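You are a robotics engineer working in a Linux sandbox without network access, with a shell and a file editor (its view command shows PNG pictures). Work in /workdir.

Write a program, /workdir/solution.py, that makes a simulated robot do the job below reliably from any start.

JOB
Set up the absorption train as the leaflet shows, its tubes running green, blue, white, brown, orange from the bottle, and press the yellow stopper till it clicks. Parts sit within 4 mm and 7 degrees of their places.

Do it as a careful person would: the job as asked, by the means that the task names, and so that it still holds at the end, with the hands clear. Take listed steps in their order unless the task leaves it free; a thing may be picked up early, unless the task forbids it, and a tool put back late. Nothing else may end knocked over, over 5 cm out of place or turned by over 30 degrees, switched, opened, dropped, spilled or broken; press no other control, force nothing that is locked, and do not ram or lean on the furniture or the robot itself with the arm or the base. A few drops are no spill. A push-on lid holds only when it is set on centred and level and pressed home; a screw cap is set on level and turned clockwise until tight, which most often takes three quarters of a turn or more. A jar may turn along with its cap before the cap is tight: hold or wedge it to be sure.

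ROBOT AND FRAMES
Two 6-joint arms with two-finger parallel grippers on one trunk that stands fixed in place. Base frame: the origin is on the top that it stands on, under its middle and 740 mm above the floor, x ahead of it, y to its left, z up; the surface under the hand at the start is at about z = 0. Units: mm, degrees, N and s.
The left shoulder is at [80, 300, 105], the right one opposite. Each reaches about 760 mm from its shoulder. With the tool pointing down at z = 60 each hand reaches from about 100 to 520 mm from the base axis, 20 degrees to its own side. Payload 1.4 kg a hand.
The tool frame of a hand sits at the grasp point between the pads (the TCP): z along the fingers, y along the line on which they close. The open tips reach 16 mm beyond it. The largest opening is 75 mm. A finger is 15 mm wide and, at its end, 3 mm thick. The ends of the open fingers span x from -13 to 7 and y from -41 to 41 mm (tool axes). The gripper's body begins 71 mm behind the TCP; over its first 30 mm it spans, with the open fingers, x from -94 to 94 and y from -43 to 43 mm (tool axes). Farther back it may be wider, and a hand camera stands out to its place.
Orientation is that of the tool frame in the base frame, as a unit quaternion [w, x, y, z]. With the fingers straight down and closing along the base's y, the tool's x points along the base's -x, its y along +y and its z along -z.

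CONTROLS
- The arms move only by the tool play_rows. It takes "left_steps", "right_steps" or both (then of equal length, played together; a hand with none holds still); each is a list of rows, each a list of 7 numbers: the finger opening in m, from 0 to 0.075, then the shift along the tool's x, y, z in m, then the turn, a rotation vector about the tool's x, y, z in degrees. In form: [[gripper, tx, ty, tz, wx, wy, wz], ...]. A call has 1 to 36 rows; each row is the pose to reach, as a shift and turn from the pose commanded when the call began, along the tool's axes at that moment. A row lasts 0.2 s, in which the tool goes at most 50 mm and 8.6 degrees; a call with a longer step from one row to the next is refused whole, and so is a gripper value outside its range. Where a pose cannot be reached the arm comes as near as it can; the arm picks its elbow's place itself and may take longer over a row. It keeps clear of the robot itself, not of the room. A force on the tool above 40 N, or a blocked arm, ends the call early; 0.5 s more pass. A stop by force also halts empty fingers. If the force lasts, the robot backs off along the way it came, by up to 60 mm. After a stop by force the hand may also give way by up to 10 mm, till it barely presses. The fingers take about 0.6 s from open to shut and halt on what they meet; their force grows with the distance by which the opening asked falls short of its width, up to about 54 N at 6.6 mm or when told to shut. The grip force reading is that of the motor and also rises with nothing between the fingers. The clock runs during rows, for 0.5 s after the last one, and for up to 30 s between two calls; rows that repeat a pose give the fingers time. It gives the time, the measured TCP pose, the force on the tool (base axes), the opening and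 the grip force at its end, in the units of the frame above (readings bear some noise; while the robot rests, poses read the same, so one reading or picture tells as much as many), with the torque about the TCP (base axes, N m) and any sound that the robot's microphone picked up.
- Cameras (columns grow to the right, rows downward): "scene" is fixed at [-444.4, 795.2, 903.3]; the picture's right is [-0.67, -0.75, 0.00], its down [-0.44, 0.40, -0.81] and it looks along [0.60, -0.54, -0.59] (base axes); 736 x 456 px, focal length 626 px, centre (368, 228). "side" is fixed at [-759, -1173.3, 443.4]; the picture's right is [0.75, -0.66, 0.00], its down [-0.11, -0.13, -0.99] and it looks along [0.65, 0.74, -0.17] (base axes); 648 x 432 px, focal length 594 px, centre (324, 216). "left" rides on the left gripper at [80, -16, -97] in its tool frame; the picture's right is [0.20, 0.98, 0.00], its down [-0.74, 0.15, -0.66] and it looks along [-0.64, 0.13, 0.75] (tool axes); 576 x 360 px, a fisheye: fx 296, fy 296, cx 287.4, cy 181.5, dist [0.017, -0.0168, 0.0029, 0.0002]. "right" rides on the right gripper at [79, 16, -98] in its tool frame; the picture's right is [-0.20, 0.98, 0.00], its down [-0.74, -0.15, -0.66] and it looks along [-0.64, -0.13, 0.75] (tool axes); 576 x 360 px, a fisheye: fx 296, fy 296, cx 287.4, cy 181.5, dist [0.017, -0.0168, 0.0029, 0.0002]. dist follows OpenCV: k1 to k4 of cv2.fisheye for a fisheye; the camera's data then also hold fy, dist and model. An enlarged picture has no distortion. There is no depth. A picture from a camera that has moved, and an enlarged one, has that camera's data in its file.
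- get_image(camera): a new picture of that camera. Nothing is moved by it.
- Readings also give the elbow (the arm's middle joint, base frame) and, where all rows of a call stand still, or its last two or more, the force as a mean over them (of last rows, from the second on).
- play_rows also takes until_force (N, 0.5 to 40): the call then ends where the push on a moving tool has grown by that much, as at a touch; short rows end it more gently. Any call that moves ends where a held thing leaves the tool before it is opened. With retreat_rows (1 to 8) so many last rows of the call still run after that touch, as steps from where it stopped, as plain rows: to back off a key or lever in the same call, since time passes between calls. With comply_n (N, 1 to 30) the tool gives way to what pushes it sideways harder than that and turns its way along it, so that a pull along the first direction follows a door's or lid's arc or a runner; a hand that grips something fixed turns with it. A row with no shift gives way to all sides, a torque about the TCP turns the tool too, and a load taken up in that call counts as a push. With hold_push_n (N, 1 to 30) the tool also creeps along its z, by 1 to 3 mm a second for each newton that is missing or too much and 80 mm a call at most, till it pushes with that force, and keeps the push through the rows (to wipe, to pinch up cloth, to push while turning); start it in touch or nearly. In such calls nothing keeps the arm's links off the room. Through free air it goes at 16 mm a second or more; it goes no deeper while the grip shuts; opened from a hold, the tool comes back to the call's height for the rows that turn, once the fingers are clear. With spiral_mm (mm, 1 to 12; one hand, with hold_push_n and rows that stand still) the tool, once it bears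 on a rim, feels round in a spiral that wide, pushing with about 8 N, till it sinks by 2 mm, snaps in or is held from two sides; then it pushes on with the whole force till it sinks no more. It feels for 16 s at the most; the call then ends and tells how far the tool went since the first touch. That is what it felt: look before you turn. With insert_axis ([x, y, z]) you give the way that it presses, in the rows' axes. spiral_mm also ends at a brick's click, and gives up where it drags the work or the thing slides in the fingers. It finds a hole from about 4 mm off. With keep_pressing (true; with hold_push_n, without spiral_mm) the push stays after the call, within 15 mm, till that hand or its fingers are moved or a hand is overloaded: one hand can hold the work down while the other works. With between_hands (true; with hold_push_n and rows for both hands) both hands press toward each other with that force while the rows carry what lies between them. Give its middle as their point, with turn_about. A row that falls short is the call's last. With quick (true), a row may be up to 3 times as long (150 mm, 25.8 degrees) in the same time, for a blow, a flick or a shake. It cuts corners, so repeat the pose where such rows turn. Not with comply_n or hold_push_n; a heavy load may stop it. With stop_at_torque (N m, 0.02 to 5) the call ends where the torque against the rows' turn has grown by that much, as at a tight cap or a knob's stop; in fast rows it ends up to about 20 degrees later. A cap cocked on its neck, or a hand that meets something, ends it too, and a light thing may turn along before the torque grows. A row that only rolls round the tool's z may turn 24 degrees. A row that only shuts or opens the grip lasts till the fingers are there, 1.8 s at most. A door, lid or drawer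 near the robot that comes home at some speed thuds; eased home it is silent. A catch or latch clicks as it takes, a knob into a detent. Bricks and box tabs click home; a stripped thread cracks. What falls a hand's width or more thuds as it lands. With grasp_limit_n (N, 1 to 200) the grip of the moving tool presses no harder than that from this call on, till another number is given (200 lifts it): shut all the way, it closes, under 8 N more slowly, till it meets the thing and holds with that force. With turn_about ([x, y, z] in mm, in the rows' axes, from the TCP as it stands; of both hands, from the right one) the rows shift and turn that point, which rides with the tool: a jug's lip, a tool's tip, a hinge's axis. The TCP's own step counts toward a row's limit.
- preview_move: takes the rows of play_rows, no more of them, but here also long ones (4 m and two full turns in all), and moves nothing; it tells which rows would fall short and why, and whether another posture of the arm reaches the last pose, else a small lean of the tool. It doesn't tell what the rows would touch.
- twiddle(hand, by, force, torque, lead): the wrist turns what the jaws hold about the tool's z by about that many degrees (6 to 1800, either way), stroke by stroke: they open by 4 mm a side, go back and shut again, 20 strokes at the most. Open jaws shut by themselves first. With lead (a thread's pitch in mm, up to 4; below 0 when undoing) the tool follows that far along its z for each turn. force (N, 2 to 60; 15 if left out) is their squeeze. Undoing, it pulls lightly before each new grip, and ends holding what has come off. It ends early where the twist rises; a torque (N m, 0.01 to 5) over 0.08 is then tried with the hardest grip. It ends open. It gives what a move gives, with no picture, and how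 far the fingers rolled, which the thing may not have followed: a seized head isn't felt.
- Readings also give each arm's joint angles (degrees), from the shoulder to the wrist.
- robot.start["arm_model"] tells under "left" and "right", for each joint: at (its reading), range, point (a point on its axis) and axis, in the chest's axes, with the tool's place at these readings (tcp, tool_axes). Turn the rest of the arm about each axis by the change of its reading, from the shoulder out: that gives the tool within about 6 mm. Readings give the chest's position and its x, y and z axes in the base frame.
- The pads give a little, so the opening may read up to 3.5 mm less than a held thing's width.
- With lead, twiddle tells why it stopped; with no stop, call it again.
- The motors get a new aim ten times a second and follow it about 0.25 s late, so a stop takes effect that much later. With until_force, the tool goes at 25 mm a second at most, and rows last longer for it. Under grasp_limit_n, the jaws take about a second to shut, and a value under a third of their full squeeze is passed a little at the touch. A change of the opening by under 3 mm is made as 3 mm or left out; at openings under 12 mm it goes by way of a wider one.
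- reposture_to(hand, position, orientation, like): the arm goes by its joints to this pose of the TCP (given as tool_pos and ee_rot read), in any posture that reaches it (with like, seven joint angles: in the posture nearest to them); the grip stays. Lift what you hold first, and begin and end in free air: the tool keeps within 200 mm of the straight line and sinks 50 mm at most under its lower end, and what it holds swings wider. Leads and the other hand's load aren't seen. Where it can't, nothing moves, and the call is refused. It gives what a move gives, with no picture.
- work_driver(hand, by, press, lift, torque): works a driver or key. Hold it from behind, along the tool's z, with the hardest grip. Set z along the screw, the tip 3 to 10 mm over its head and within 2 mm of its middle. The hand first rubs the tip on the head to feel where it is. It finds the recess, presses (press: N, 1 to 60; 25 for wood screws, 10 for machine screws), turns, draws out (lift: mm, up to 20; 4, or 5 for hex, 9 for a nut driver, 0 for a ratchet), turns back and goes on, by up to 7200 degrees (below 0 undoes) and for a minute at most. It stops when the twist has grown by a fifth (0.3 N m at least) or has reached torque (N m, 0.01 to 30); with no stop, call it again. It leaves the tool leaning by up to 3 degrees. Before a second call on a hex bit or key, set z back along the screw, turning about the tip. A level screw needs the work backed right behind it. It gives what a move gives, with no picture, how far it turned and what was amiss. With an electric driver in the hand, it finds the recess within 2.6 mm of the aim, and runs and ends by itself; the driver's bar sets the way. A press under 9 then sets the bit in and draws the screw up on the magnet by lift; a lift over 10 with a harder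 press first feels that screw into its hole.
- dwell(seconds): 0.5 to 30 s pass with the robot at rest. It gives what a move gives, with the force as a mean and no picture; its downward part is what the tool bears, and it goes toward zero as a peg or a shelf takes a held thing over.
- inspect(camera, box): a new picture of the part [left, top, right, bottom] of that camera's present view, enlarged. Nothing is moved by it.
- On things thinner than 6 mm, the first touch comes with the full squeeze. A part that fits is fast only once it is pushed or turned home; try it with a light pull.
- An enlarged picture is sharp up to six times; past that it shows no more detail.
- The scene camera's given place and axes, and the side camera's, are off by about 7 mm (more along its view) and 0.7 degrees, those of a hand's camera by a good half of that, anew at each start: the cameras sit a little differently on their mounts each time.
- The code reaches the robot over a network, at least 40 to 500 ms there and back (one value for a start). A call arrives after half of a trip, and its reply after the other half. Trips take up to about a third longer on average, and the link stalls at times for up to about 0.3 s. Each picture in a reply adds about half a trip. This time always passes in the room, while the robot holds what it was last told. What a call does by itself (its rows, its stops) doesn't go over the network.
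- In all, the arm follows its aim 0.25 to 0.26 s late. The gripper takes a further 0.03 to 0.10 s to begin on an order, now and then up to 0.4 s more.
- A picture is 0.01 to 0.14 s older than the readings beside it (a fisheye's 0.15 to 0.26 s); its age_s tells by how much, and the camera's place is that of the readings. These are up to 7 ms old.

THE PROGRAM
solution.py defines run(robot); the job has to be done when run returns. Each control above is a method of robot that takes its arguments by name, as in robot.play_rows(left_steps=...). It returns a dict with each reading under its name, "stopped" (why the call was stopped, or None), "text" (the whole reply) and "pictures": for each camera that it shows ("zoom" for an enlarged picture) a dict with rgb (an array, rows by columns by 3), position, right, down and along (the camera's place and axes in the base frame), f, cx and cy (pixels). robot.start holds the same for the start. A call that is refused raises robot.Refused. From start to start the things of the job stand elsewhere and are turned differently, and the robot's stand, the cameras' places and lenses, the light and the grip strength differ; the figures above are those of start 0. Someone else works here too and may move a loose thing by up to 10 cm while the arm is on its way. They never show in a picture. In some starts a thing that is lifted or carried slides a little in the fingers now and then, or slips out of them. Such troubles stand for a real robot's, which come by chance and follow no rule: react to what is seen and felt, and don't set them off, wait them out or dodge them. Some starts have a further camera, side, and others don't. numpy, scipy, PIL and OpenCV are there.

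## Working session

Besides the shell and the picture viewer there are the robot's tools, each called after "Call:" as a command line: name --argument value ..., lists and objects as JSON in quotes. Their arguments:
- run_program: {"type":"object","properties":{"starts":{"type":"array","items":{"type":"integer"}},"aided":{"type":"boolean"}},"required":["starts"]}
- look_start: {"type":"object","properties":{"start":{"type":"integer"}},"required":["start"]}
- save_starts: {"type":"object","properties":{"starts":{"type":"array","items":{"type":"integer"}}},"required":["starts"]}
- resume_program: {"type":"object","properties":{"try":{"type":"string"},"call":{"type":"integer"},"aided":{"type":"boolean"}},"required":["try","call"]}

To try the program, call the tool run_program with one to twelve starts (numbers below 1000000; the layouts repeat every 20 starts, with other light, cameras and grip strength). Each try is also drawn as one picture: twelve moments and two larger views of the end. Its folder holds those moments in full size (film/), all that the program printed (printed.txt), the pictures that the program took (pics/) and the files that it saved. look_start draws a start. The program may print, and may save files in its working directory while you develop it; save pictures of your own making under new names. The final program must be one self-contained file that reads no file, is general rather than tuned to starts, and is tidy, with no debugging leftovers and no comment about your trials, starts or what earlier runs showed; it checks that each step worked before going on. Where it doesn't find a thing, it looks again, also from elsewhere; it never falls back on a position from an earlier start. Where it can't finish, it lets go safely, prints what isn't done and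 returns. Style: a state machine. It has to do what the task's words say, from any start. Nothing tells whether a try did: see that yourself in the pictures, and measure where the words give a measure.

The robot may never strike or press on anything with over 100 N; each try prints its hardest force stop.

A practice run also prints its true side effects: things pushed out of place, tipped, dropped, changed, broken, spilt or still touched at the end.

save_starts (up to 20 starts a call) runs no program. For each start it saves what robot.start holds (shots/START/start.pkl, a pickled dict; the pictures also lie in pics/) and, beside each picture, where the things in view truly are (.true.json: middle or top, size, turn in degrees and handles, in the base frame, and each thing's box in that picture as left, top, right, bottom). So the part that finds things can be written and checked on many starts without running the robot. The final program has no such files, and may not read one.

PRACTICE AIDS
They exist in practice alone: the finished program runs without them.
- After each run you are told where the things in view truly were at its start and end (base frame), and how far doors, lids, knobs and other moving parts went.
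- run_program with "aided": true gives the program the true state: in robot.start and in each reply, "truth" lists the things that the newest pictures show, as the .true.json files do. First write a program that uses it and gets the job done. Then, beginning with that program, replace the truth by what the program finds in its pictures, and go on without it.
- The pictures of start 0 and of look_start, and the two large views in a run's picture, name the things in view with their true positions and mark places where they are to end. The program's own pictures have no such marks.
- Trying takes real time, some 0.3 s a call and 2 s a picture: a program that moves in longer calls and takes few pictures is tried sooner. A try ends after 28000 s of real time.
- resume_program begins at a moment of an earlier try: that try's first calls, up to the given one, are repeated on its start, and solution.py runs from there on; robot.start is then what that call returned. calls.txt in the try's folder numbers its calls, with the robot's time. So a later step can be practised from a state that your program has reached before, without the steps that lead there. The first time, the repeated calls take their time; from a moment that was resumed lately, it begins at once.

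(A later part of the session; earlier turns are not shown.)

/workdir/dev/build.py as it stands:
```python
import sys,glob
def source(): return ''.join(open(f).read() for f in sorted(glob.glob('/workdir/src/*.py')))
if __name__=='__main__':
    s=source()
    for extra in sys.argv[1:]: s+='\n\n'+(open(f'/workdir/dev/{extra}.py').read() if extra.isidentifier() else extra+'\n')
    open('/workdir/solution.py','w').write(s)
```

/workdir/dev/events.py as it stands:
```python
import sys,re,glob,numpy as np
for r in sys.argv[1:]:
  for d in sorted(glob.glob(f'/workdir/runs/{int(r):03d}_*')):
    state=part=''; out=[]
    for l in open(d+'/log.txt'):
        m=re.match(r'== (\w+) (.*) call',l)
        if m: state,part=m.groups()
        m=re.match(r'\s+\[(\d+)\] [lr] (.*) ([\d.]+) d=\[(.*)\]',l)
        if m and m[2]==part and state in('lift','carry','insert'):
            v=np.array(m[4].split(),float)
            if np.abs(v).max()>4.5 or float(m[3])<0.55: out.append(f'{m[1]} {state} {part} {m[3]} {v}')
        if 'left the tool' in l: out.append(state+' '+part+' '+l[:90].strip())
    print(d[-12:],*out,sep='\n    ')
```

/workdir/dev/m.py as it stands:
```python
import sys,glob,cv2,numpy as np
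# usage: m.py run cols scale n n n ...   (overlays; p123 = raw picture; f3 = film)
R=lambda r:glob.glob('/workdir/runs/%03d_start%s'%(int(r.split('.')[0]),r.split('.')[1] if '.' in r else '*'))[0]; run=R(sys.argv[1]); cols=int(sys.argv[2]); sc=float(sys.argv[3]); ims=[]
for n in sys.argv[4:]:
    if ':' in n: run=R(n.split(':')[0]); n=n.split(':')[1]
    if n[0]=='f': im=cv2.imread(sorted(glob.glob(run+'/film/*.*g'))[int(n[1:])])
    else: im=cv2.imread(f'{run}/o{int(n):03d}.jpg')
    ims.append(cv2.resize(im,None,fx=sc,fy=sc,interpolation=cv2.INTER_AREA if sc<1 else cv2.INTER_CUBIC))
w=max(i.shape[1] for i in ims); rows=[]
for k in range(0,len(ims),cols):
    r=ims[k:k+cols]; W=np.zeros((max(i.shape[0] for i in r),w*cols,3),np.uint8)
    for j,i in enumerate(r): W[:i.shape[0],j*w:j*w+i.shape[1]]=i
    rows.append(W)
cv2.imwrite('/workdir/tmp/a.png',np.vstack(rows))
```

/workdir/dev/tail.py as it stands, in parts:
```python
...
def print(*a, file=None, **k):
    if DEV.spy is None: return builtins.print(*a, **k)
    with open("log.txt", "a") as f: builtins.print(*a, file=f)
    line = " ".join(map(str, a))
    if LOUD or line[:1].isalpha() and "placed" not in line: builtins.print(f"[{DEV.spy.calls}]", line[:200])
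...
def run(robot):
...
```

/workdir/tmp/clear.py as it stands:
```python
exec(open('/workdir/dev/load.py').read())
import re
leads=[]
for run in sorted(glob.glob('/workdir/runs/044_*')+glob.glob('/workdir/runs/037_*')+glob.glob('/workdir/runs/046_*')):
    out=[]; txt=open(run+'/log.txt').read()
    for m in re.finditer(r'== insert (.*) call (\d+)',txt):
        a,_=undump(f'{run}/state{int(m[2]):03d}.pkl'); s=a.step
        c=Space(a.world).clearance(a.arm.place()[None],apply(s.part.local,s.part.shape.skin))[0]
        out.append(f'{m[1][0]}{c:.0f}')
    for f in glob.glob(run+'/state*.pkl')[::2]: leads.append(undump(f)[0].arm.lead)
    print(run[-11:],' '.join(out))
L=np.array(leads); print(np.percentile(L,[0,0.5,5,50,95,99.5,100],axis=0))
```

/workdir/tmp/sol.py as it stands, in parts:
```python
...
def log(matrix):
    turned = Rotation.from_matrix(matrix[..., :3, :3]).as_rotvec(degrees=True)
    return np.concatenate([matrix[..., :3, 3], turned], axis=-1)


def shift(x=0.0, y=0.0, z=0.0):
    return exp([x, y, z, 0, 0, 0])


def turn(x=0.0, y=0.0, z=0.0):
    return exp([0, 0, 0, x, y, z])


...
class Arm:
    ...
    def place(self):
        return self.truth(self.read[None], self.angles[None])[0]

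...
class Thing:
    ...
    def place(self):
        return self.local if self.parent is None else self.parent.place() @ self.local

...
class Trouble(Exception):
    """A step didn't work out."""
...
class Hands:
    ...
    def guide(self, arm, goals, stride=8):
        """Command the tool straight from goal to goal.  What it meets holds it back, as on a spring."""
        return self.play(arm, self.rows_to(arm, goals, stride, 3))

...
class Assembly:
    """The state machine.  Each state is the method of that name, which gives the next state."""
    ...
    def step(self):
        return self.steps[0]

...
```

```bash
cd /workdir && grep -h " way " runs/047_*/log.txt | awk '{print $2, ($3=="None"?"None":"ok")}' | sort | uniq -c; grep -h " way " runs/047_*/log.txt | awk '$3=="None" || $4+0>1.5'; python3 dev/events.py 47; sed -n '/== grasp orange/,/== carry orange/p' runs/047_start61/log.txt | cut -c1-190 | head -60
```

```text
      3 16 ok
      3 22 None
    277 22 ok
  way 22 6 2.3s [15.3 15.9]
  way 22 5 2.1s [12.4 15.5]
  way 22 4 4.5s [12.3 15.5]
  way 22 3 2.0s [14.9 15. ]
  way 22 4 1.9s [14.8 15. ]
  way 22 None 11.4s [22.  12.8]
  way 22 4 2.7s [12.7 15. ]
  way 22 4 2.2s [16.2 15.5]
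  way 22 3 3.2s [19.1 15.5]
  way 22 3 1.9s [14.6 15.1]
  way 22 4 4.9s [21.1 12.1]
  way 22 6 3.5s [12.2 15. ]
  way 22 5 3.0s [13.1 15. ]
  way 22 4 2.3s [13.4 12.1]
  way 22 4 2.7s [21.5 15. ]
  way 22 3 1.9s [12.8 15. ]
  way 22 6 2.2s [16.7 15.5]
  way 22 4 3.1s [12.1 15.8]
  way 22 4 3.8s [12.2 14.9]
  way 22 None 10.5s [19.9 12.1]
  way 22 3 2.0s [14.2 22. ]
  way 22 4 2.2s [15.7 15. ]
  way 22 3 1.7s [15.5 15.8]
  way 22 5 3.5s [13.6 15.5]
  way 22 3 1.8s [14.1 15.2]
  way 22 None 11.6s [22.  11.5]
  way 22 5 1.6s [12.7 22. ]
  way 22 4 2.2s [13.8 15. ]
  way 22 5 2.0s [12.9 15.6]
  way 22 4 2.4s [15.  15.8]
  way 22 4 1.7s [19.3 11.9]
/047_start54
/047_start55
/047_start57
    65 insert bottle 0.50 [ 0.1 -0.1 -0.1 -0.  -0.  -0.1]
    178 carry brown tube 0.79 [-0.3  1.8  0.1  0.6 -1.   8.1]
/047_start58
    63 insert bottle 0.52 [-0.1  0.1  0.1  0.1  0.1 -0. ]
    246 carry green-blue bridge 0.74 [-0.5  3.6  0.3  4.6  0.5  0.1]
    438 insert funnel 0.52 [ 0.5 -0.5 -0.1 -0.3 -0.2 -0. ]
/047_start59
/047_start61
    119 carry blue tube 0.80 [-2.7 -7.  -1.3 -3.5  1.1  2.2]
    lift orange tube (208) l n=7 at [378.6 382.2 165.2] lag [ -1.3   0.3 -18.5  -0.2  -0.6  -0. ] F [-1.3  0.
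== grasp orange tube call 203 t=308.5
  (204) l n=5 at [379.2 382.7 121.4] lag [-0.6  0.8  1.1 -0.3 -0.4 -0. ] F [1.8 1.7 1.1] w 36.8 g 0.2   
  (205) l n=1 at [379.2 382.6 121.3] lag [-0.6  0.7  1.  -0.3 -0.4 -0. ] F [ 0.2  0.1 -0.5] w 36.8 g 0.0   
    [206] l orange tube 0.83 d=[ 0.6  0.1  0.2  0.1  0.1 -0. ]
    [206] l fingers 0.88 d=[ 0.  0. -0. -0. -0. -0.]
  (207) l n=3 at [379.  383.3 121. ] lag [-0.9  0.7  0.8 -0.2 -0.1 -0.1] F [-0.8  0.1  0.4] w 19.6 g 51.2 {'grasp_limit_n': 50}  
== lift orange tube call 207 t=313.3
  (208) l n=7 at [378.6 382.2 165.2] lag [ -1.3   0.3 -18.5  -0.2  -0.6  -0. ] F [-1.3  0.4  0.6] w 0.0 g 39.0  SHORT [] {'stopped': 'stopped in row 5 (left hand): the held thing left the to
lift: the orange tube isn't in the hand
== retry orange tube call 208 t=315.2
  (209) l n=3 at [378.6 382.4 165. ] lag [ 0.   0.2 -0.1  0.   0.  -0. ] F [ 0.3  0.3 -0.6] w 37.0 g 0.0   
  (210) l n=5 at [377.7 380.8 201.3] lag [-0.8 -1.4  0.2  0.1 -0.3  0.1] F [-3.2 -0.8 -2.8] w 37.0 g 0.1   
== search orange tube call 210 t=318.5
  way 22 1 0.0s [22. 22.]
  (211) l n=9 at [225.2 454.3 177.4] lag [ 0.4 -0.2 -1.1 -0.6  0.1  0.2] F [0.4 0.2 0. ] w 37.0 g 0.0   
  (212) l n=1 at [225.2 454.3 177.4] lag [ 0.4 -0.2 -1.1 -0.6  0.1  0.2] F [0.5 0.6 0.9] w 37.0 g 0.1   
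    [213] l fingers 0.69 d=[-0.  0.  0.  0.  0.  0.]
    [213] l tube stand 0.91 d=[-1.3  0.2 -0.1  0.1  0.2 -0. ]
== approach orange tube call 213 t=322.0
  way 22 1 0.0s [22.  13.8]
  (214) l n=9 at [374.8 387.7 149.1] lag [-3.6  3.8 -2.4  0.2  0.3 -0.2] F [-1.1 -0.6 -0.1] w 37.0 g 0.0   
  (215) l n=1 at [374.8 387.7 149.1] lag [-3.6  3.8 -2.4  0.2  0.3 -0.2] F [-0.1 -0.6  0.1] w 37.0 g 0.0   
    [216] l tube stand 0.91 d=[ 1.3 -0.5 -0.1 -0.3 -0.2 -0.1]
    [216] l orange tube 0.90 d=[-1.2 -2.9  0.2 -3.2  1.4 -1.3]
   grasp az -50 tilt 21 point [  0. -19. 113.]
== grasp orange tube call 216 t=326.2
  (217) l n=4 at [384.8 379.5 152.8] lag [ 0.1  0.1 -0.8 -0.2 -0.3 -0. ] F [-1.1 -0.9 -0.8] w 37.0 g 0.1   
  (218) l n=3 at [383.6 380.1 153.4] lag [ 0.5 -0.9  0.3 -0.3 -0.  -0.1] F [3.  1.2 1.9] w 37.0 g 0.0   
  (219) l n=5 at [382.  381.  120.6] lag [-0.3 -1.  -1.6 -0.3  0.6  0.1] F [1.5 0.7 1.4] w 37.0 g 0.1   
  (220) l n=1 at [382.  380.8 120.3] lag [-0.3 -1.1 -1.8 -0.3  0.6  0.1] F [1.  0.9 1.3] w 37.0 g 0.0   
    [221] l orange tube 0.82 d=[ 0.  -0.3  0.1 -0.  -0.   0.1]
    [221] l fingers 0.80 d=[-0.  0.  0. -0.  0. -0.]
  (222) l n=3 at [382.2 381.7 121.7] lag [-0.3 -0.9 -1.4 -0.1  0.7  0.3] F [3.4 1.1 0. ] w 37.0 g 0.2   
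  (223) l n=3 at [382.7 382.  121.9] lag [ 0.2 -0.6 -1.2 -0.   0.5 -0.1] F [ 1.5  0.9 -0.8] w 19.6 g 51.0 {'grasp_limit_n': 50}  
== lift orange tube call 223 t=335.1
  (224) l n=7 at [382.2 381.  184.3] lag [-0.7 -1.8 -2.4  0.   0.1  0.2] F [-1.5 -0.6 -1.2] w 19.6 g 51.4   
  (225) l n=1 at [382.2 381.1 184.2] lag [-0.7 -1.7 -2.5  0.   0.1  0.2] F [-1.1 -0.4  0.1] w 19.6 g 49.9   
    [226] l orange tube 0.85 d=[ 0.1 -1.4 -0.3 -0.4 -0.4  0.5]
== carry orange tube call 226 t=338.0
```

```bash
cd /workdir && sed -i "s#glob.glob('/workdir/runs/044_\*')+glob.glob('/workdir/runs/037_\*')+glob.glob('/workdir/runs/046_\*')#sum([glob.glob('/workdir/runs/%03d_*'%int(r)) for r in sys.argv[1:]],[])#" tmp/clear.py && python3 tmp/clear.py 47; for s in 54 55 57 58 59 61; do sed -n '/== grasp stopper/,$p' runs/047_start$s/log.txt | grep -E "grasp_limit|snap" | cut -c1-200; done
```

```text
047_start54 b15 g16 b15 w14 b14 o12 g17 w18 b16 b16 b16 g16 f18 s18
047_start55 b14 g18 b17 w15 b17 o17 g13 w17 b11 b17 b18 g17 f19 s20
047_start57 b16 g14 b13 w14 b12 o15 g15 w18 b16 b16 b19 g16 f12 s14
047_start58 b15 g14 b16 w13 b13 o10 g17 w17 b17 b15 b20 g21 f14 s10
047_start59 b15 g14 b18 w15 b14 o14 g18 w12 b16 b18 b19 g19 f15 s12
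047_start61 b16 g13 b16 w12 b18 o17 g15 w16 b18 b15 b16 g15 f18 s16
[[-2.66 -2.41 -2.91 -1.08 -0.93 -0.4 ]
 [-1.97 -2.02 -2.61 -0.88 -0.83 -0.35]
 [-0.72 -1.   -1.65 -0.43 -0.54 -0.25]
 [ 0.26  0.01  0.27  0.   -0.01 -0.01]
 [ 1.54  1.32  3.5   0.42  0.27  0.2 ]
 [ 2.43  2.12  6.43  0.9   0.47  0.37]
 [ 2.56  2.73  8.68  1.06  0.53  0.41]]
  (460) r n=3 at [ 387.7 -321.1   35.8] lag [ 1.  -0.9  0.7 -0.1 -0.2  0.1] F [-0.6 -0.4  0.2] w 17.5 g 47.6 {'grasp_limit_n': 50}  
  (489) l n=3 at [337.2 200.2 252.1] lag [-0.   1.3 -0.4  0.2  0.2  0.1] F [0.5 1.  0.8] w 17.5 g 48.0 {'grasp_limit_n': 50}  
  (498) l n=2 at [335.5 200.8 243.7] lag [ 39.1 -12.6  44.2  -5.1 -16.3   0.4] F [ 0.  -0.7 19.2] w 17.5 g 47.5   {'heard': 'snap'}
  (447) r n=3 at [ 376.2 -322.4   37. ] lag [-0.3  0.9  0.7  0.1  0.2  0.1] F [ 0.4  0.5 -0.2] w 17.4 g 52.9 {'grasp_limit_n': 50}  
  (479) l n=3 at [310.8 190.9 252.6] lag [ 0.2  0.4  0.2 -0.1  0.4 -0.1] F [0.7 0.2 1.8] w 17.4 g 53.1 {'grasp_limit_n': 50}  
  (487) l n=2 at [309.8 192.  245.7] lag [ 38.2 -14.8  43.7  -6.  -15.7  -0.7] F [ 0.3  0.5 18.3] w 17.4 g 53.0   {'heard': 'snap'}
  (436) r n=3 at [ 335.6 -374.    37.3] lag [-0.1  0.6 -0.1 -0.2  0.2  0.1] F [ 0.2 -0.2  0.1] w 17.5 g 48.1 {'grasp_limit_n': 50}  
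  (463) l n=3 at [258.9 128.3 252. ] lag [0.1 0.2 0.3 0.1 0.2 0. ] F [0.1 0.  0.2] w 17.2 g 47.8 {'grasp_limit_n': 50}  
  (470) l n=2 at [257.6 127.1 244.8] lag [ 26.3 -20.1  46.9 -10.3 -11.7   2. ] F [-1.6 -2.  17.4] w 17.2 g 47.7   {'heard': 'snap'}
  (460) r n=3 at [ 384.5 -321.6   36.7] lag [-0.6  0.9  0.8 -0.1 -0.1  0. ] F [-0.1 -0.5  1.1] w 17.4 g 46.2 {'grasp_limit_n': 50}  
  (489) l n=3 at [311.7 186.6 251.2] lag [-0.9 -0.1 -1.4  0.1  0.2 -0.2] F [0.5 0.5 0.5] w 17.4 g 47.6 {'grasp_limit_n': 50}  
  (497) l n=2 at [310.7 187.7 244.3] lag [ 36.1 -17.9  44.7  -6.7 -14.9  -0.8] F [-0.3  0.1 18.3] w 17.4 g 48.0   {'heard': 'snap'}
  (470) l n=3 at [ 373.1 -286.9   41.8] lag [ 0.3 -0.1  0.3 -0.2  0.1  0. ] F [-1.4  0.3  0.7] w 14.5 g 47.5 {'grasp_limit_n': 50}  
  (499) l n=3 at [300.2 203.4 253.3] lag [-1.3  0.2  0.3 -0.   0.2  0.1] F [-0.2 -0.7 -0.3] w 17.5 g 47.0 {'grasp_limit_n': 50}  
  (507) l n=2 at [298.2 205.1 244.5] lag [ 39.7 -16.1  49.5  -6.4 -16.7  -1.2] F [-0.9  0.8 18.3] w 17.5 g 48.2   {'heard': 'snap'}
  (468) r n=3 at [ 380.3 -313.    36.3] lag [-0.2 -1.8  1.5 -0.  -0.1 -0. ] F [0.  0.4 0.2] w 17.6 g 50.6 {'grasp_limit_n': 50}  
  (500) l n=3 at [335.8 197.8 251.6] lag [-0.8 -0.5 -1.7  0.3  0.5 -0.3] F [ 0.8 -0.8 -0.7] w 17.4 g 51.1 {'grasp_limit_n': 50}  
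  (509) l n=2 at [332.9 198.7 241.9] lag [ 38.6 -14.3  48.2  -6.  -16.3   0.4] F [-0.3  0.2 19.6] w 17.4 g 51.3   {'heard': 'snap'}
```

```bash
cd /workdir && grep -l "left the tool" runs/*/calls.txt runs/*/printed.txt runs/*/log.txt 2>/dev/null; for f in runs/*/log.txt; do awk -v f=$f '/^== /{s=$0} /left the tool/{print f, s, substr($0,1,100)}' $f; done; grep -h -E "isn't in the hand|slipped" runs/*/printed.txt | sort | uniq -c; head -5 runs/047_start61/calls.txt
```

```text
runs/027_start1/printed.txt
runs/032_start12/printed.txt
runs/036_start21/printed.txt
runs/036_start22/printed.txt
runs/036_start28/printed.txt
runs/037_start29/printed.txt
runs/044_start33/printed.txt
runs/044_start40/printed.txt
runs/047_start61/printed.txt
runs/027_start1/log.txt
runs/032_start12/log.txt
runs/036_start21/log.txt
runs/036_start22/log.txt
runs/036_start28/log.txt
runs/037_start29/log.txt
runs/044_start33/log.txt
runs/044_start40/log.txt
runs/047_start61/log.txt
runs/027_start1/log.txt == lift blue tube call 81 t=122.8   (82) l n=6 at [370.1 477.5 160.2] lag [ -0.4   0.2 -21.8   0.3  -0.3  -0. ] F [0.2 0.1 0.8] w 0.0 
runs/032_start12/log.txt == lift blue tube call 114 t=171.9   (115) l n=7 at [379.6 532.1 174.7] lag [  0.7   0.4 -10.4   0.1  -0.3   0. ] F [ 0.4 -0.7  0.1] w 
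runs/036_start21/log.txt == lift green tube call 87 t=129.1   (88) l n=7 at [379.3 334.5 179.2] lag [-1.  -1.2 -5.5  0.5 -0.3 -0.3] F [0.6 0.1 0.3] w 0.0 g 39.5
runs/036_start22/log.txt == lift blue tube call 115 t=160.9   (116) l n=7 at [387.1 489.1 168.9] lag [  0.5   0.8 -13.1   0.1  -0.3   0.3] F [-0.2  0.2  0.1] w 
runs/036_start28/log.txt == approach green tube call 78 t=126.0   (79) l n=17 at [282.1 235.4 153.7] lag [-5.5 -3.6  1.9 -1.5  0.7  1.2] F [-0.7  0.5  1. ] w 36.9 g
runs/037_start29/log.txt == lift brown tube call 190 t=304.5   (191) l n=7 at [374.2 539.7 178.5] lag [-0.4 -0.9 -3.7  0.1 -0.2 -0.1] F [ 0.5 -1.7 -0.7] w 0.0 g 
runs/044_start33/log.txt == lift brown tube call 180 t=292.5   (181) l n=7 at [372.1 430.4 174.1] lag [ -0.6  -0.6 -10.    0.3  -0.   -0.1] F [ 0.3  0.1 -0.2] w 
runs/044_start40/log.txt == lift brown tube call 172 t=240.3   (173) l n=7 at [372.8 436.3 174.6] lag [-0.5 -1.2 -9.8  0.1  0.1 -0.1] F [-0.5 -0.2 -0.7] w 0.0 g 
runs/047_start61/log.txt == lift orange tube call 207 t=313.3   (208) l n=7 at [378.6 382.2 165.2] lag [ -1.3   0.3 -18.5  -0.2  -0.6  -0. ] F [-1.3  0.4  0.6] w 
      1 [115] lift: the blue tube isn't in the hand
      1 [116] lift: the blue tube isn't in the hand
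      1 [173] lift: the brown tube isn't in the hand
      1 [181] lift: the brown tube isn't in the hand
      1 [191] lift: the brown tube isn't in the hand
      1 [208] lift: the orange tube isn't in the hand
      1 [38] lift: the bottle isn't in the hand
      1 [82] lift: the blue tube isn't in the hand
      1 [88] lift: the green tube isn't in the hand
      1 the bottle isn't in the hand
      1 the green-blue bridge isn't in the hand
1 2.5 s play_rows
2 4.2 s play_rows
3 7.4 s play_rows
4 8.2 s play_rows
5 8.3 s get_image
```

```bash
cd /workdir && python3 dev/m.py 47.61 3 0.8 116 119 122 213 216 226; sed -n '/== lift blue/,/== release blue/p' runs/047_start61/log.txt | cut -c1-150; sed -n '/== lift brown/,/== release brown/p' runs/047_start57/log.txt | cut -c1-150
```

```text
== lift blue tube call 113 t=175.9
  (114) l n=7 at [373.  475.4 182.2] lag [-2.3  0.  -1.9 -0.5  0.1  0.1] F [-0.9 -1.3 -2.4] w 19.3 g 51.6   
  (115) l n=1 at [373.  475.3 182.2] lag [-2.3 -0.1 -1.9 -0.5  0.1  0.1] F [-0.9 -0.6 -1.9] w 19.3 g 50.7   
    [116] l blue tube 0.86 d=[ 0.8 -0.6  1.  -0.2 -0.5 -1. ]
== carry blue tube call 116 t=178.7
  way 22 5 2.0s [12.9 15.6]
  (117) l n=31 at [251.9 112.1 212.1] lag [-1.4  1.  -1.2  0.4  0.5  0.2] F [-0.1 -0.3  0.3] w 19.3 g 50.7   
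  (118) l n=1 at [251.9 112.1 212.1] lag [-1.4  1.  -1.2  0.4  0.5  0.2] F [ 0.3 -0.5 -0.3] w 19.3 g 50.7   
    [119] l rack 0.87 d=[-1.2  1.   0.6  0.  -0.1  0.3]
    [119] l blue tube 0.80 d=[-2.7 -7.  -1.3 -3.5  1.1  2.2]
== insert blue tube call 119 t=189.0
  (120) l n=6 at [292.9 100.9 210.1] lag [-3.3  3.4 -0.3  0.6  0.8  0.2] F [-0.3  0.8 -2. ] w 19.3 g 51.3   
  (121) l n=1 at [292.9 100.9 210.2] lag [-3.4  3.4 -0.2  0.6  0.8  0.2] F [-0.5  1.5 -1.7] w 19.3 g 51.2   
    [122] l rack 0.93 d=[ 0.5 -0.1 -0.  -0.1 -0.1  0. ]
    [122] l blue tube 0.80 d=[-0.2  0.2 -0.   0.1  0.   0.1]
  (123) l n=3 at [296.2  97.7 200.2] lag [-1.   2.3 -0.6  0.8  0.6  0.3] F [ 0.1 -0.6 -0.8] w 19.3 g 50.7   
  (124) l n=3 at [295.   96.9 199. ] lag [-1.1  1.3 -1.6  0.4  0.6 -0.1] F [ 0.9 -0.1  0.5] w 19.3 g 51.1   
  (125) l n=3 at [293.8  97.6 198.3] lag [-1.9  1.4 -3.1  0.5  0.5 -0.1] F [0.7 0.5 0.9] w 19.3 g 50.4   
  (126) l n=3 at [294.1  98.  200.2] lag [-2.   1.6 -2.4  0.4  0.3 -0.1] F [-0.6  0.1 -1.7] w 19.3 g 51.1   
  (127) l n=7 at [294.1  97.  175.7] lag [-2.3  0.7 -1.8  0.6  0.5 -0.2] F [ 2.4 -1.5  2. ] w 19.3 g 50.9   
  lower_in True 42.6
  (128) l n=7 at [295.1  99.1 133. ] lag [-1.3  2.7  5.6  0.   0.1 -0.1] F [0.2 0.2 3.5] w 19.3 g 51.0   
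  (129) l n=1 at [295.1  99.1 133. ] lag [-1.3  2.7  5.6  0.   0.1 -0.1] F [-0.7 -1.   3.6] w 19.3 g 50.5   
    [130] l rack 0.86 d=[-0.4  0.4 -0.2 -0.  -0.1  0.1]
    [130] l blue tube 0.78 d=[-0.1 -0.2 -0.1 -0.1  0.1  0.1]
  insert State.RELEASE 0.2
== release blue tube call 130 t=202.4
== lift blue-white bridge call 350 t=511.0
  (351) r n=5 at [ 318.1 -196.7   74. ] lag [-1.2 -1.6 -3.7 -0.4  0.4 -0.2] F [-0.3 -0.2 -1.1] w 11.2 g 50.5   
  (352) r n=1 at [ 318.7 -196.5   75.3] lag [-0.6 -1.5 -2.4 -0.3  0.1 -0.1] F [1.4 0.3 0. ] w 11.1 g 50.6   
  (353) r n=1 at [ 318.7 -196.5   75.3] lag [-0.6 -1.5 -2.4 -0.3  0.1 -0.1] F [-0.1  0.  -0.5] w 11.1 g 51.1   
    [354] r blue-white bridge 0.78 d=[-0.   0.  -0.  -0.5  0.  -0. ]
== carry blue-white bridge call 354 t=514.3
  way 22 4 1.3s [13.8 15. ]
  (355) r n=24 at [293.3  69.8 196.9] lag [-1.2 -1.5 -1.7 -0.1  0.1  0.3] F [1.  0.4 0.9] w 11.2 g 51.3   
  (356) r n=1 at [293.3  69.8 196.9] lag [-1.2 -1.5 -1.7 -0.1  0.1  0.3] F [ 0.4 -0.1 -0.3] w 11.2 g 51.6   
    [357] r rack 0.91 d=[-0.6 -2.   0.5 -0.2  0.1  0.1]
    [357] r blue tube 0.74 d=[-0.1 -0.1 -0.4 -0.1  0.2 -0.1]
    [357] r white tube 0.76 d=[-0.3  0.3  0.2 -0.1 -0.2  0.3]
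    [357] r blue-white bridge 0.70 d=[-0.2  0.   0.  -0.   0.1  0. ]
== insert blue-white bridge call 357 t=522.9
  (358) r n=3 at [292.7  69.4 193.6] lag [-1.5 -1.8 -1.7 -0.3 -0.1  0.2] F [1.5 1.6 0.8] w 11.1 g 51.9   
  (359) r n=1 at [292.9  69.4 193.5] lag [-1.3 -1.8 -1.8 -0.3 -0.1  0.2] F [-0.2 -0.5 -0.5] w 11.1 g 51.4   
    [360] r rack 0.90 d=[ 0.1  0.4  0.1  0.1 -0.  -0. ]
    [360] r blue tube 0.76 d=[ 0.1 -0.1 -0.1 -0.1  0.1 -0. ]
    [360] r white tube 0.79 d=[-0.1  0.2  0.  -0.1 -0.1  0.2]
    [360] r blue-white bridge 0.69 d=[-0.2 -0.  -0.  -0.   0.1  0.1]
  (361) r n=3 at [293.   70.  183.6] lag [-1.5 -1.4 -2.7 -0.5 -0.   0.1] F [ 1.3 -0.1  0.4] w 11.1 g 51.0   
  (362) r n=4 at [293.2  71.3 170. ] lag [-1.4  0.  -2.  -0.6 -0.   0.1] F [1.9 0.6 1.4] w 11.2 g 51.4   
  lower_in True 0.4
  (363) r n=2 at [293.6  70.5 169.3] lag [-1.  -0.8  5.4  0.1 -0.5  0.1] F [1.4 1.6 4.4] w 11.2 g 50.9   
  (364) r n=1 at [293.5  70.6 169.2] lag [-1.1 -0.7  5.3  0.1 -0.5  0.1] F [1.4 0.6 2.7] w 11.1 g 50.7   
    [365] r rack 0.88 d=[ 0.7 -0.  -0.   0.1 -0.1 -0.1]
    [365] r blue tube 0.74 d=[-0.2 -0.2 -0.1 -0.1 -0.  -0.1]
    [365] r white tube 0.78 d=[ 0.1  0.2 -0.1 -0.1 -0.1  0.2]
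    [365] r blue-white bridge 0.82 d=[ 0.2 -0.   0.1 -0.  -0.2 -0. ]
  insert State.RELEASE -0.1
== release blue-white bridge call 365 t=531.1
== lift brown tube call 172 t=278.4
  (173) l n=7 at [306.6 375.9 182.8] lag [-0.9  0.6 -1.5  0.2  0.3  0.1] F [-0.7 -0.9 -2.5] w 19.8 g 48.1   
  (174) l n=1 at [306.6 375.8 182.8] lag [-0.9  0.5 -1.4  0.2  0.3  0.1] F [-0.1 -0.7 -0.6] w 19.8 g 48.4   
    [175] l brown tube 0.81 d=[-0.2 -0.1  0.6 -0.1 -0.   0.5]
== carry brown tube call 175 t=281.4
  way 22 4 2.3s [13.4 12.1]
  (176) l n=33 at [219.4 -55.7 210.7] lag [ 0.5 -0.6 -3.   0.5  0.5 -0.1] F [ 0.5 -0.3  0.5] w 19.5 g 46.3   
  (177) l n=1 at [219.3 -55.6 210.7] lag [ 0.4 -0.5 -3.   0.5  0.5 -0.1] F [ 0.8 -0.6 -0.3] w 19.5 g 46.4   
    [178] l rack 0.85 d=[ 0.6 -0.4  0.3 -0.1 -0.1 -0.1]
    [178] l brown tube 0.79 d=[-0.3  1.8  0.1  0.6 -1.   8.1]
== insert brown tube call 178 t=292.4
  (179) l n=6 at [239.4 -70.8 210.5] lag [-1.5  2.5 -1.1  0.5  0.   0.3] F [-1.   0.4 -1. ] w 19.5 g 46.1   
  (180) l n=1 at [239.5 -70.8 210.5] lag [-1.4  2.5 -1.1  0.5  0.   0.3] F [ 0.1  0.5 -1.7] w 19.5 g 46.6   
    [181] l rack 0.82 d=[-0.3  0.8  0.2  0.1  0.   0.1]
    [181] l brown tube 0.79 d=[ 0.4  0.5  0.   0.1 -0.2  0.3]
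  (182) l n=3 at [240.8 -72.9 201.3] lag [-1.   2.2 -0.3  0.3  0.   0.3] F [0.5 0.1 0.6] w 19.5 g 46.1   
  (183) l n=3 at [241.3 -73.2 199.3] lag [-0.5  2.2 -1.6  0.6  0.   0.1] F [-1.3  1.  -0.7] w 19.5 g 46.5   
  (184) l n=3 at [241.7 -74.3 199.6] lag [ 0.1  1.2 -1.9  0.7 -0.   0. ] F [-0.5  1.  -1.6] w 19.5 g 45.8   
  (185) l n=3 at [240.3 -74.2 198.1] lag [-0.7  0.6 -3.9  0.9  0.4 -0.1] F [-0.3 -0.6  0.1] w 19.5 g 46.6   
  (186) l n=3 at [240.4 -74.2 198.3] lag [-0.9  0.2 -5.1  1.   0.6 -0.2] F [-0.8  2.4 -3.3] w 19.5 g 46.2   
  (187) l n=6 at [240.  -72.6 182.3] lag [-1.5  1.6  2.7  0.   0.3  0.3] F [ 1.1 -1.9  2.9] w 19.5 g 46.4   
  lower_in True 49.2
  (188) l n=7 at [240.7 -72.5 134. ] lag [-0.8  1.7  4.5 -0.3  0.1  0.6] F [ 1.2 -0.4  0.9] w 19.5 g 46.0   
  (189) l n=1 at [240.7 -72.5 133.9] lag [-0.8  1.7  4.4 -0.3  0.1  0.6] F [ 0.3 -1.1  0.9] w 19.5 g 46.7   
    [190] l rack 0.80 d=[ 0.2 -0.2 -0.6 -0.  -0.1 -0. ]
    [190] l brown tube 0.70 d=[-0.1 -0.4 -0.  -0.2  0.   0.2]
  insert State.RELEASE 1.4
== release brown tube call 190 t=307.5
== lift brown-orange bridge call 354 t=555.7
  (355) r n=5 at [ 334.3 -258.3   76.9] lag [-0.9 -0.6 -4.3 -0.1  0.5  0. ] F [ 1.2  1.5 -2.3] w 11.2 g 49.0   
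  (356) r n=1 at [ 334.1 -258.1   76.9] lag [-1.  -0.4 -4.3 -0.1  0.5  0. ] F [ 1.   0.  -0.4] w 11.2 g 48.7   
    [357] r brown-orange bridge 0.78 d=[-0.5 -0.6 -0.6 -0.5  0.  -0.2]
== carry brown-orange bridge call 357 t=558.2
  way 22 3 0.8s [16.6 14.9]
  (358) r n=16 at [ 246.1 -103.8  199.5] lag [-1.5 -0.5  0.5  0.4  0.1  0.3] F [-0.4  0.3 -0.5] w 11.2 g 49.9   
  (359) r n=1 at [ 246.1 -103.9  199.5] lag [-1.5 -0.6  0.5  0.4  0.1  0.3] F [0.7 0.2 0. ] w 11.2 g 49.7   
    [360] r rack 0.86 d=[-0.3 -1.1  0.6 -0.3  0.1 -0.1]
    [360] r brown tube 0.67 d=[-1.1  0.5 -0.2 -0.2 -0.   0.2]
    [360] r orange tube 0.67 d=[ 0.4 -0.4 -0.4  0.4  0.2 -0. ]
    [360] r brown-orange bridge 0.67 d=[ 0.1  2.9  0.8  3.6 -0.3  0.4]
== insert brown-orange bridge call 360 t=564.7
  (361) r n=4 at [ 246.5 -104.3  191.8] lag [-0.9 -0.8 -0.9 -0.1 -0.3  0.4] F [ 0.1  0.9 -1.3] w 11.2 g 50.4   
  (362) r n=1 at [ 246.5 -104.3  191.8] lag [-0.9 -0.8 -0.9 -0.1 -0.3  0.4] F [ 0.3 -0.2 -1.1] w 11.6 g 51.0   
    [363] r rack 0.89 d=[ 0.7  0.3  0.1 -0.1 -0.1 -0.2]
    [363] r brown tube 0.69 d=[-0.5  0.3 -0.2 -0.1  0.   0.1]
    [363] r orange tube 0.65 d=[ 0.6 -0.1 -0.   0.1  0.  -0.1]
    [363] r brown-orange bridge 0.70 d=[ 0.3  0.3  0.2  0.5 -0.2 -0.1]
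  (364) r n=3 at [ 245.8 -104.1  183.2] lag [-1.4 -0.6 -0.2 -0.4 -0.3  0.4] F [-1.8 -0.4 -2. ] w 11.2 g 50.0   
  (365) r n=4 at [ 246.5 -103.9  167.5] lag [-0.9 -0.3 -0.4 -0.3 -0.   0.2] F [0.4 1.1 1.7] w 11.2 g 50.5   
  lower_in True 0.1
  (366) r n=2 at [ 244.9 -103.2  166.8] lag [-2.4  0.5  6.9  0.5 -0.3  0.1] F [-0.4 -0.3  5.8] w 11.2 g 49.9   
  (367) r n=1 at [ 244.8 -103.2  166.7] lag [-2.5  0.5  6.8  0.5 -0.3  0.1] F [0.4 0.1 4.6] w 11.2 g 50.0   
    [368] r rack 0.84 d=[ 0.7 -0.7  0.  -0.  -0.1  0. ]
    [368] r brown tube 0.65 d=[-0.7  0.3 -0.2  0.2  0.   0.1]
    [368] r orange tube 0.52 d=[ 0.2 -0.4 -0.1  0.3  0.1 -0.2]
    [368] r brown-orange bridge 0.88 d=[ 0.5  0.1  0.1  0.2 -0.4 -0. ]
  insert State.RELEASE -0.5
== release brown-orange bridge call 368 t=573.7
```

```bash
cd /workdir && grep -E "^== (approach|grasp|press|release|check) (funnel|stopper)" runs/047_start55/log.txt; cat > dev/exp.py <<'E'
def experiment(a):
    press0 = Assembly.press
    def press(a):
        Assembly.press = press0
        pivot = a.step.seat.holder.place() @ shift(z=6)
        for k in (3, 6, 9, 12, 14):
            pass
        start = a.arm.place()
        a.hands.guide(a.arm, [pivot @ turn(y=k) @ inv(pivot) @ start for k in (4, 8, 12, 15)], 4)
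        raise Trouble("emulated tipping")
    Assembly.press = press
    a.run()
E
python3 - <<'E'
import re
t=open('/workdir/runs/047_start55/log.txt').read()
print(re.findall(r'== press stopper call (\d+)',t))
E
```

```text
== approach funnel call 407 t=571.6
== grasp funnel call 410 t=584.0
== release funnel call 431 t=610.7
== check funnel call 434 t=615.0
== approach stopper call 436 t=615.8
== grasp stopper call 440 t=626.9
== release stopper call 464 t=657.0
== check stopper call 467 t=661.5
== approach stopper call 470 t=663.1
== grasp stopper call 474 t=675.1
== press stopper call 479 t=681.1
== release stopper call 488 t=691.4
== check stopper call 491 t=695.2
['479']
```

```bash
cd /workdir && python3 dev/build.py tail exp "RESUME='/workdir/runs/047_start55/state479.pkl'"
```

```text
(no output)
```

Call:
resume_program --try "047_start55" --call 479

```text
start 55: the program ran to its end; ended at 766 s after 62 calls; force stops 0; side effects: none; picture: runs/048_start55/film.png
truly, at the start (base frame, mm): absorption rack middle [312.0, 63.0, 41.0], turned -84.0 degrees; two-necked bottle middle [271.0, 372.0, 64.0], turned -88.0 degrees; green absorption tube middle [394.0, 331.0, 63.0], turned -88.0 degrees; blue absorption tube middle [389.0, 468.0, 63.0], turned -88.0 degrees; white absorption tube middle [395.0, 285.0, 63.0], turned -88.0 degrees; brown absorption tube middle [391.0, 422.0, 63.0], turned -88.0 degrees; orange absorption tube middle [392.0, 376.0, 63.0], turned -88.0 degrees; glass bridge middle [270.0, -202.0, 30.0], turned -90.0 degrees; glass bridge middle [270.0, -318.0, 30.0], turned -90.0 degrees; glass bridge middle [330.0, -202.0, 30.0], turned -90.0 degrees; glass bridge middle [330.0, -318.0, 30.0],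 turned -90.0 degrees; glass bridge middle [390.0, -202.0, 30.0], turned -90.0 degrees; guard tube middle [450.0, -310.0, 49.0], turned -90.0 degrees; dropping funnel middle [450.0, -210.0, 57.0], turned -90.0 degrees; funnel stopper middle [390.0, -318.0, 21.0], turned 90.0 degrees; bridge tray middle [355.0, -260.0, 9.0], turned -90.0 degrees
truly, at the end (base frame, mm): absorption rack middle [312.0, 63.0, 41.0], turned -84.0 degrees; two-necked bottle middle [300.0, 188.0, 77.0], turned -85.0 degrees; green absorption tube middle [305.0, 138.0, 76.0], turned -85.0 degrees; blue absorption tube middle [309.0, 88.0, 76.0], turned -85.0 degrees; white absorption tube middle [314.0, 38.0, 76.0], turned -85.0 degrees; brown absorption tube middle [319.0, -11.0, 76.0], turned -84.0 degrees; orange absorption tube middle [324.0, -61.0, 76.0], turned -84.0 degrees; glass bridge middle [283.0, 161.0, 150.0], turned -84.0 degrees; glass bridge middle [326.0, 114.0, 150.0], turned 95.0 degrees; glass bridge middle [293.0, 61.0, 150.0], turned -84.0 degrees; glass bridge middle [335.0, 16.0, 150.0], turned -84.0 degrees; glass bridge middle [303.0, -37.0, 150.0], turned -82.0 degrees; guard tube middle [344.0, -58.0, 169.0], turned -86.0 degrees; dropping funnel middle [319.0, 190.0, 177.0], turned -86.0 degrees; funnel stopper middle [319.0, 190.0, 233.0], turned 96.0 degrees; absorption tube tray middle [341.0, 375.0, 27.0], turned -88.0 degrees
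[480] press: emulated tipping
[534] PRESS {'heard': 'snap'}
[541] real 16.692096896
```

```bash
cd /workdir && grep -vE "^\s+\(" runs/048_start55/log.txt | cut -c1-150; ls runs/048_start55/o*.jpg | tr '\n' ' '
```

```text
press: emulated tipping
== retry stopper call 480 t=683.7
== search stopper call 482 t=686.7
  way 22 2 0.3s [22.  21.2]
    [485] l fingers 0.91 d=[ 0. -0. -0. -0. -0. -0.]
    [485] l rack 0.59 d=[-0.   0.5 -0.2 -0.  -0.1  0.1]
  way 22 2 0.3s [22. 22.]
    [488] l fingers 0.93 d=[-0. -0. -0.  0. -0.  0.]
    [488] l funnel 0.61 d=[-2.2  0.8  2.2 -1.4 16.2 -0. ]
  way 22 1 0.0s [22. 22.]
    [491] l fingers 0.77 d=[-0.  0. -0.  0.  0.  0.]
    [491] l stopper 0.88 d=[ 0.8  0.   1.  -0.1 -2.  -0. ]
== approach funnel call 491 t=699.7
  way 22 2 0.4s [22.   5.6]
    [494] l rack 0.72 d=[ 0.4 -0.4  0.1 -0.  -0.1 -0.2]
    [494] l bottle 0.72 d=[-0.3  0.1 -0.  -0.  -0.1 -0.1]
    [494] l funnel 0.70 d=[ 0.9 -0.4  2.2  0.4 -0.2 -0.1]
   grasp az -2 tilt 22 point [ 0.  0. 70.]
== grasp funnel call 494 t=706.1
    [497] l funnel 0.65 d=[ 0.1  0.1  0.   0.1 -0.1  0.1]
    [497] l fingers 0.90 d=[ 0.  0.  0. -0. -0.  0.]
== lift funnel call 498 t=710.9
    [501] l funnel 0.69 d=[-0.1 -0.3 -0.1  0.3 -0.2  0.8]
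== carry funnel call 501 t=713.1
  way 22 1 0.0s [16.3 15. ]
    [504] l rack 0.78 d=[-0.   1.4 -0.   0.2 -0.1  0.1]
    [504] l bottle 0.76 d=[-0.1  0.1 -0.  -0.  -0.2 -0. ]
    [504] l funnel 0.65 d=[-0.   0.   0.1  0.   0.  -0.1]
== insert funnel call 504 t=716.3
    [507] l rack 0.78 d=[-0.1 -0.4 -0.2 -0.   0.1 -0.1]
    [507] l bottle 0.75 d=[-0.1  0.   0.  -0.  -0.   0.1]
    [507] l funnel 0.64 d=[ 0.  -0.  -0.  -0.1  0.   0.3]
  lower_in True 0.5
    [512] l rack 0.73 d=[ 0.1 -0.3 -0.1 -0.   0.  -0.1]
    [512] l bottle 0.70 d=[-0.1  0.   0.1 -0.2 -0.   0.1]
    [512] l funnel 0.66 d=[-0.2 -0.3 -0.1 -0.3  0.2 -0.4]
  insert State.RELEASE 0.4
== release funnel call 512 t=723.7
== check funnel call 515 t=728.1
    [517] l rack 0.64 d=[ 0.1  0.1 -0.1  0.  -0.   0. ]
    [517] l bottle 0.79 d=[ 0.   0.3  0.1  0.1 -0.2 -0.2]
    [517] l funnel 0.72 d=[-0.5  0.2  0.2 -0.1  0.1 -0.9]
  funnel placed [ 0.2  0.5  0.2  0.1  0.1 -0.9]
== next funnel call 517 t=728.9
== approach stopper call 517 t=728.9
  way 22 None 7.4s [14.4 22. ]
  way 16 1 0.0s [14.4 22. ]
    [520] l rack 0.00 d=[ 0.  0.  0.  0. -0.  0.]
    [520] l bottle 0.00 d=[-0.  0.  0.  0.  0. -0.]
    [520] l funnel 0.76 d=[-0.2 -0.5 -0.4 -0.3  0.1 -0.1]
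    [520] l stopper 0.84 d=[-0.7 -0.1  0.1  1.1  1.2  0. ]
   grasp az -41 tilt 35 point [ 0.  0. 25.]
== grasp stopper call 520 t=739.7
    [523] l stopper 0.87 d=[ 0.5 -0.4 -0.1  0.2 -0.   0. ]
    [523] l fingers 0.87 d=[-0.  0.  0. -0.  0. -0.]
== press stopper call 525 t=745.6
== release stopper call 535 t=757.0
== check stopper call 538 t=760.9
    [540] l rack 0.00 d=[-0. -0.  0. -0.  0. -0.]
    [540] l bottle 0.00 d=[ 0.  0.  0. -0. -0. -0.]
    [540] l funnel 0.77 d=[ 0.4  0.4  0.   0.  -0.2 -0.1]
    [540] l stopper 0.91 d=[-0.1 -0.1  0.2  0.2 -0.1 -0.1]
  stopper placed [-0.1  0.1  0.2 -0.  -0.2 -0.1]
== next stopper call 540 t=761.6
  way 22 1 0.0s [22. 22.]
real 16.692096896
runs/048_start55/o485.jpg runs/048_start55/o488.jpg runs/048_start55/o491.jpg runs/048_start55/o494.jpg runs/048_start55/o497.jpg runs/048_start55/o501.jpg runs/048_start55/o504.jpg runs/048_start55/o507.jpg runs/048_start55/o512.jpg runs/048_start55/o517.jpg runs/048_start55/o520.jpg runs/048_start55/o523.jpg runs/048_start55/o540.jpg 
```

```bash
cd /workdir && for r in runs/03[2-9]_* runs/04[0-7]_*; do grep -hE "^(\[[0-9]+\] )?[a-z_]+: " $r/printed.txt | sed "s#^#$(basename $r) #"; done | cut -c1-110
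```

```text
032_start10 [102] insert: the green tube doesn't go home
032_start12 [115] lift: the blue tube isn't in the hand
032_start12 [178] insert: the white tube doesn't go home
032_start13 [192] insert: the brown tube doesn't go home
032_start16 [63] insert: the bottle doesn't go in
032_start8 [70] insert: the bottle doesn't go in
032_start8 [86] insert: the bottle doesn't go in
032_start8 [105] insert: the bottle doesn't go in
032_start8 [118] insert: the bottle doesn't go in
032_start8 [133] insert: the bottle doesn't go in
032_start8 [147] insert: the bottle doesn't go in
032_start8 [163] insert: the bottle doesn't go in
032_start8 [176] insert: the bottle doesn't go in
036_start18 [462] carry: the right arm was stopped on its way
036_start19 [450] carry: the left arm was stopped on its way
036_start19 [451] carry: the left arm was stopped on its way
036_start19 [452] carry: the left arm was stopped on its way
036_start19 [453] carry: the left arm was stopped on its way
036_start19 [454] put_back: the left arm was stopped on its way
036_start19 [455] carry: the left arm was stopped on its way
036_start19 [456] carry: the left arm was stopped on its way
036_start19 [457] carry: the left arm was stopped on its way
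036_start19 [458] put_back: the left arm was stopped on its way
036_start19 [459] put_back: the left arm was stopped on its way
036_start19 [460] put_back: the left arm was stopped on its way
036_start19 [464] give_up: the left arm was stopped on its way
036_start21 [88] lift: the green tube isn't in the hand
036_start22 [116] lift: the blue tube isn't in the hand
036_start23 [432] insert: the funnel doesn't go in
036_start28 [82] approach: the green tube isn't where it was
036_start28 [106] carry: the green tube and its place aren't both seen
036_start28 [109] carry: the green tube and its place aren't both seen
036_start28 [112] carry: the green tube and its place aren't both seen
036_start28 [145] approach: the green tube isn't where it was
036_start28 [154] approach: the green tube isn't where it was
036_start28 [163] approach: the green tube isn't where it was
036_start28 [172] approach: the green tube isn't where it was
037_start26 [65] insert: the bottle and its place aren't both seen
037_start26 [489] insert: the stopper and its place aren't both seen
037_start29 [191] lift: the brown tube isn't in the hand
037_start31 [459] insert: the stopper and its place aren't both seen
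037_start36 [247] insert: the green-blue bridge doesn't go in
037_start39 [76] insert: the bottle doesn't go in
039_start30 [56] approach: the bottle isn't where it was
043_start30 [245] insert: emulated failure
043_start30 [249] insert: emulated failure
043_start30 [254] insert: emulated failure
043_start30 [259] insert: emulated failure
043_start30 [295] insert: emulated failure
043_start30 [301] insert: emulated failure
043_start30 [306] insert: emulated failure
043_start30 [311] insert: emulated failure
043_start30 [323] put_back: the green-blue bridge doesn't go back
043_start30 [331] put_back: the green-blue bridge doesn't go back
043_start30 [340] put_back: the green-blue bridge doesn't go back
044_start33 [181] lift: the brown tube isn't in the hand
044_start33 [390] carry: the brown-orange bridge isn't seen in the hand
044_start40 [173] lift: the brown tube isn't in the hand
044_start40 [281] carry: the white-brown bridge isn't seen in the hand
044_start40 [434] carry: the place for the funnel isn't seen
044_start40 [437] carry: the place for the funnel isn't seen
044_start40 [440] carry: the place for the funnel isn't seen
044_start40 [443] carry: the place for the funnel isn't seen
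044_start43 [422] insert: the funnel doesn't go in
045_start44 insert: the green tube doesn't go in
045_start44 carry: the left arm was held back
045_start44 carry: the left arm was held back
045_start44 carry: the left arm was stopped on its way
045_start44 put_back: the left arm was held back
045_start44 carry: no clear way for the left arm
045_start44 carry: no clear way for the left arm
045_start44 carry: no clear way for the left arm
045_start44 put_back: no clear way for the left arm
045_start44 put_back: no clear way for the left arm
045_start44 put_back: no clear way for the left arm
045_start48 insert: the orange tube doesn't go home
045_start48 insert: the orange tube doesn't go home
045_start48 insert: the orange tube doesn't go home
045_start48 insert: the orange tube doesn't go home
045_start48 grasp: the fingers didn't close on the stopper
045_start48 approach: the stopper isn't where it was
045_start48 approach: the stopper isn't where it was
045_start48 grasp: the stopper isn't between the fingers
045_start48 approach: the stopper isn't where it was
045_start48 approach: the stopper isn't where it was
045_start48 approach: the stopper isn't where it was
045_start48 approach: the stopper isn't where it was
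045_start50 insert: the green tube doesn't go in
045_start51 insert: the white tube doesn't go in
045_start51 insert: the white tube doesn't go in
045_start51 insert: the white tube doesn't go in
045_start51 insert: the white tube doesn't go in
045_start51 put_back: the white tube doesn't go back
045_start51 insert: the white tube doesn't go in
045_start51 insert: the white tube doesn't go in
045_start51 insert: the white tube doesn't go in
045_start51 put_back: the white tube doesn't go back
045_start51 put_back: the white tube doesn't go back
045_start51 put_back: the white tube doesn't go back
045_start56 insert: the bottle-green bridge doesn't go in
046_start44 [163] insert: the white tube doesn't go home
046_start51 [130] insert: the blue tube doesn't go home
047_start61 [208] lift: the orange tube isn't in the hand
```

```bash
cd /workdir && python3 dev/build.py tail && cp -r src tmp/src_v7
```

```text
(no output)
```

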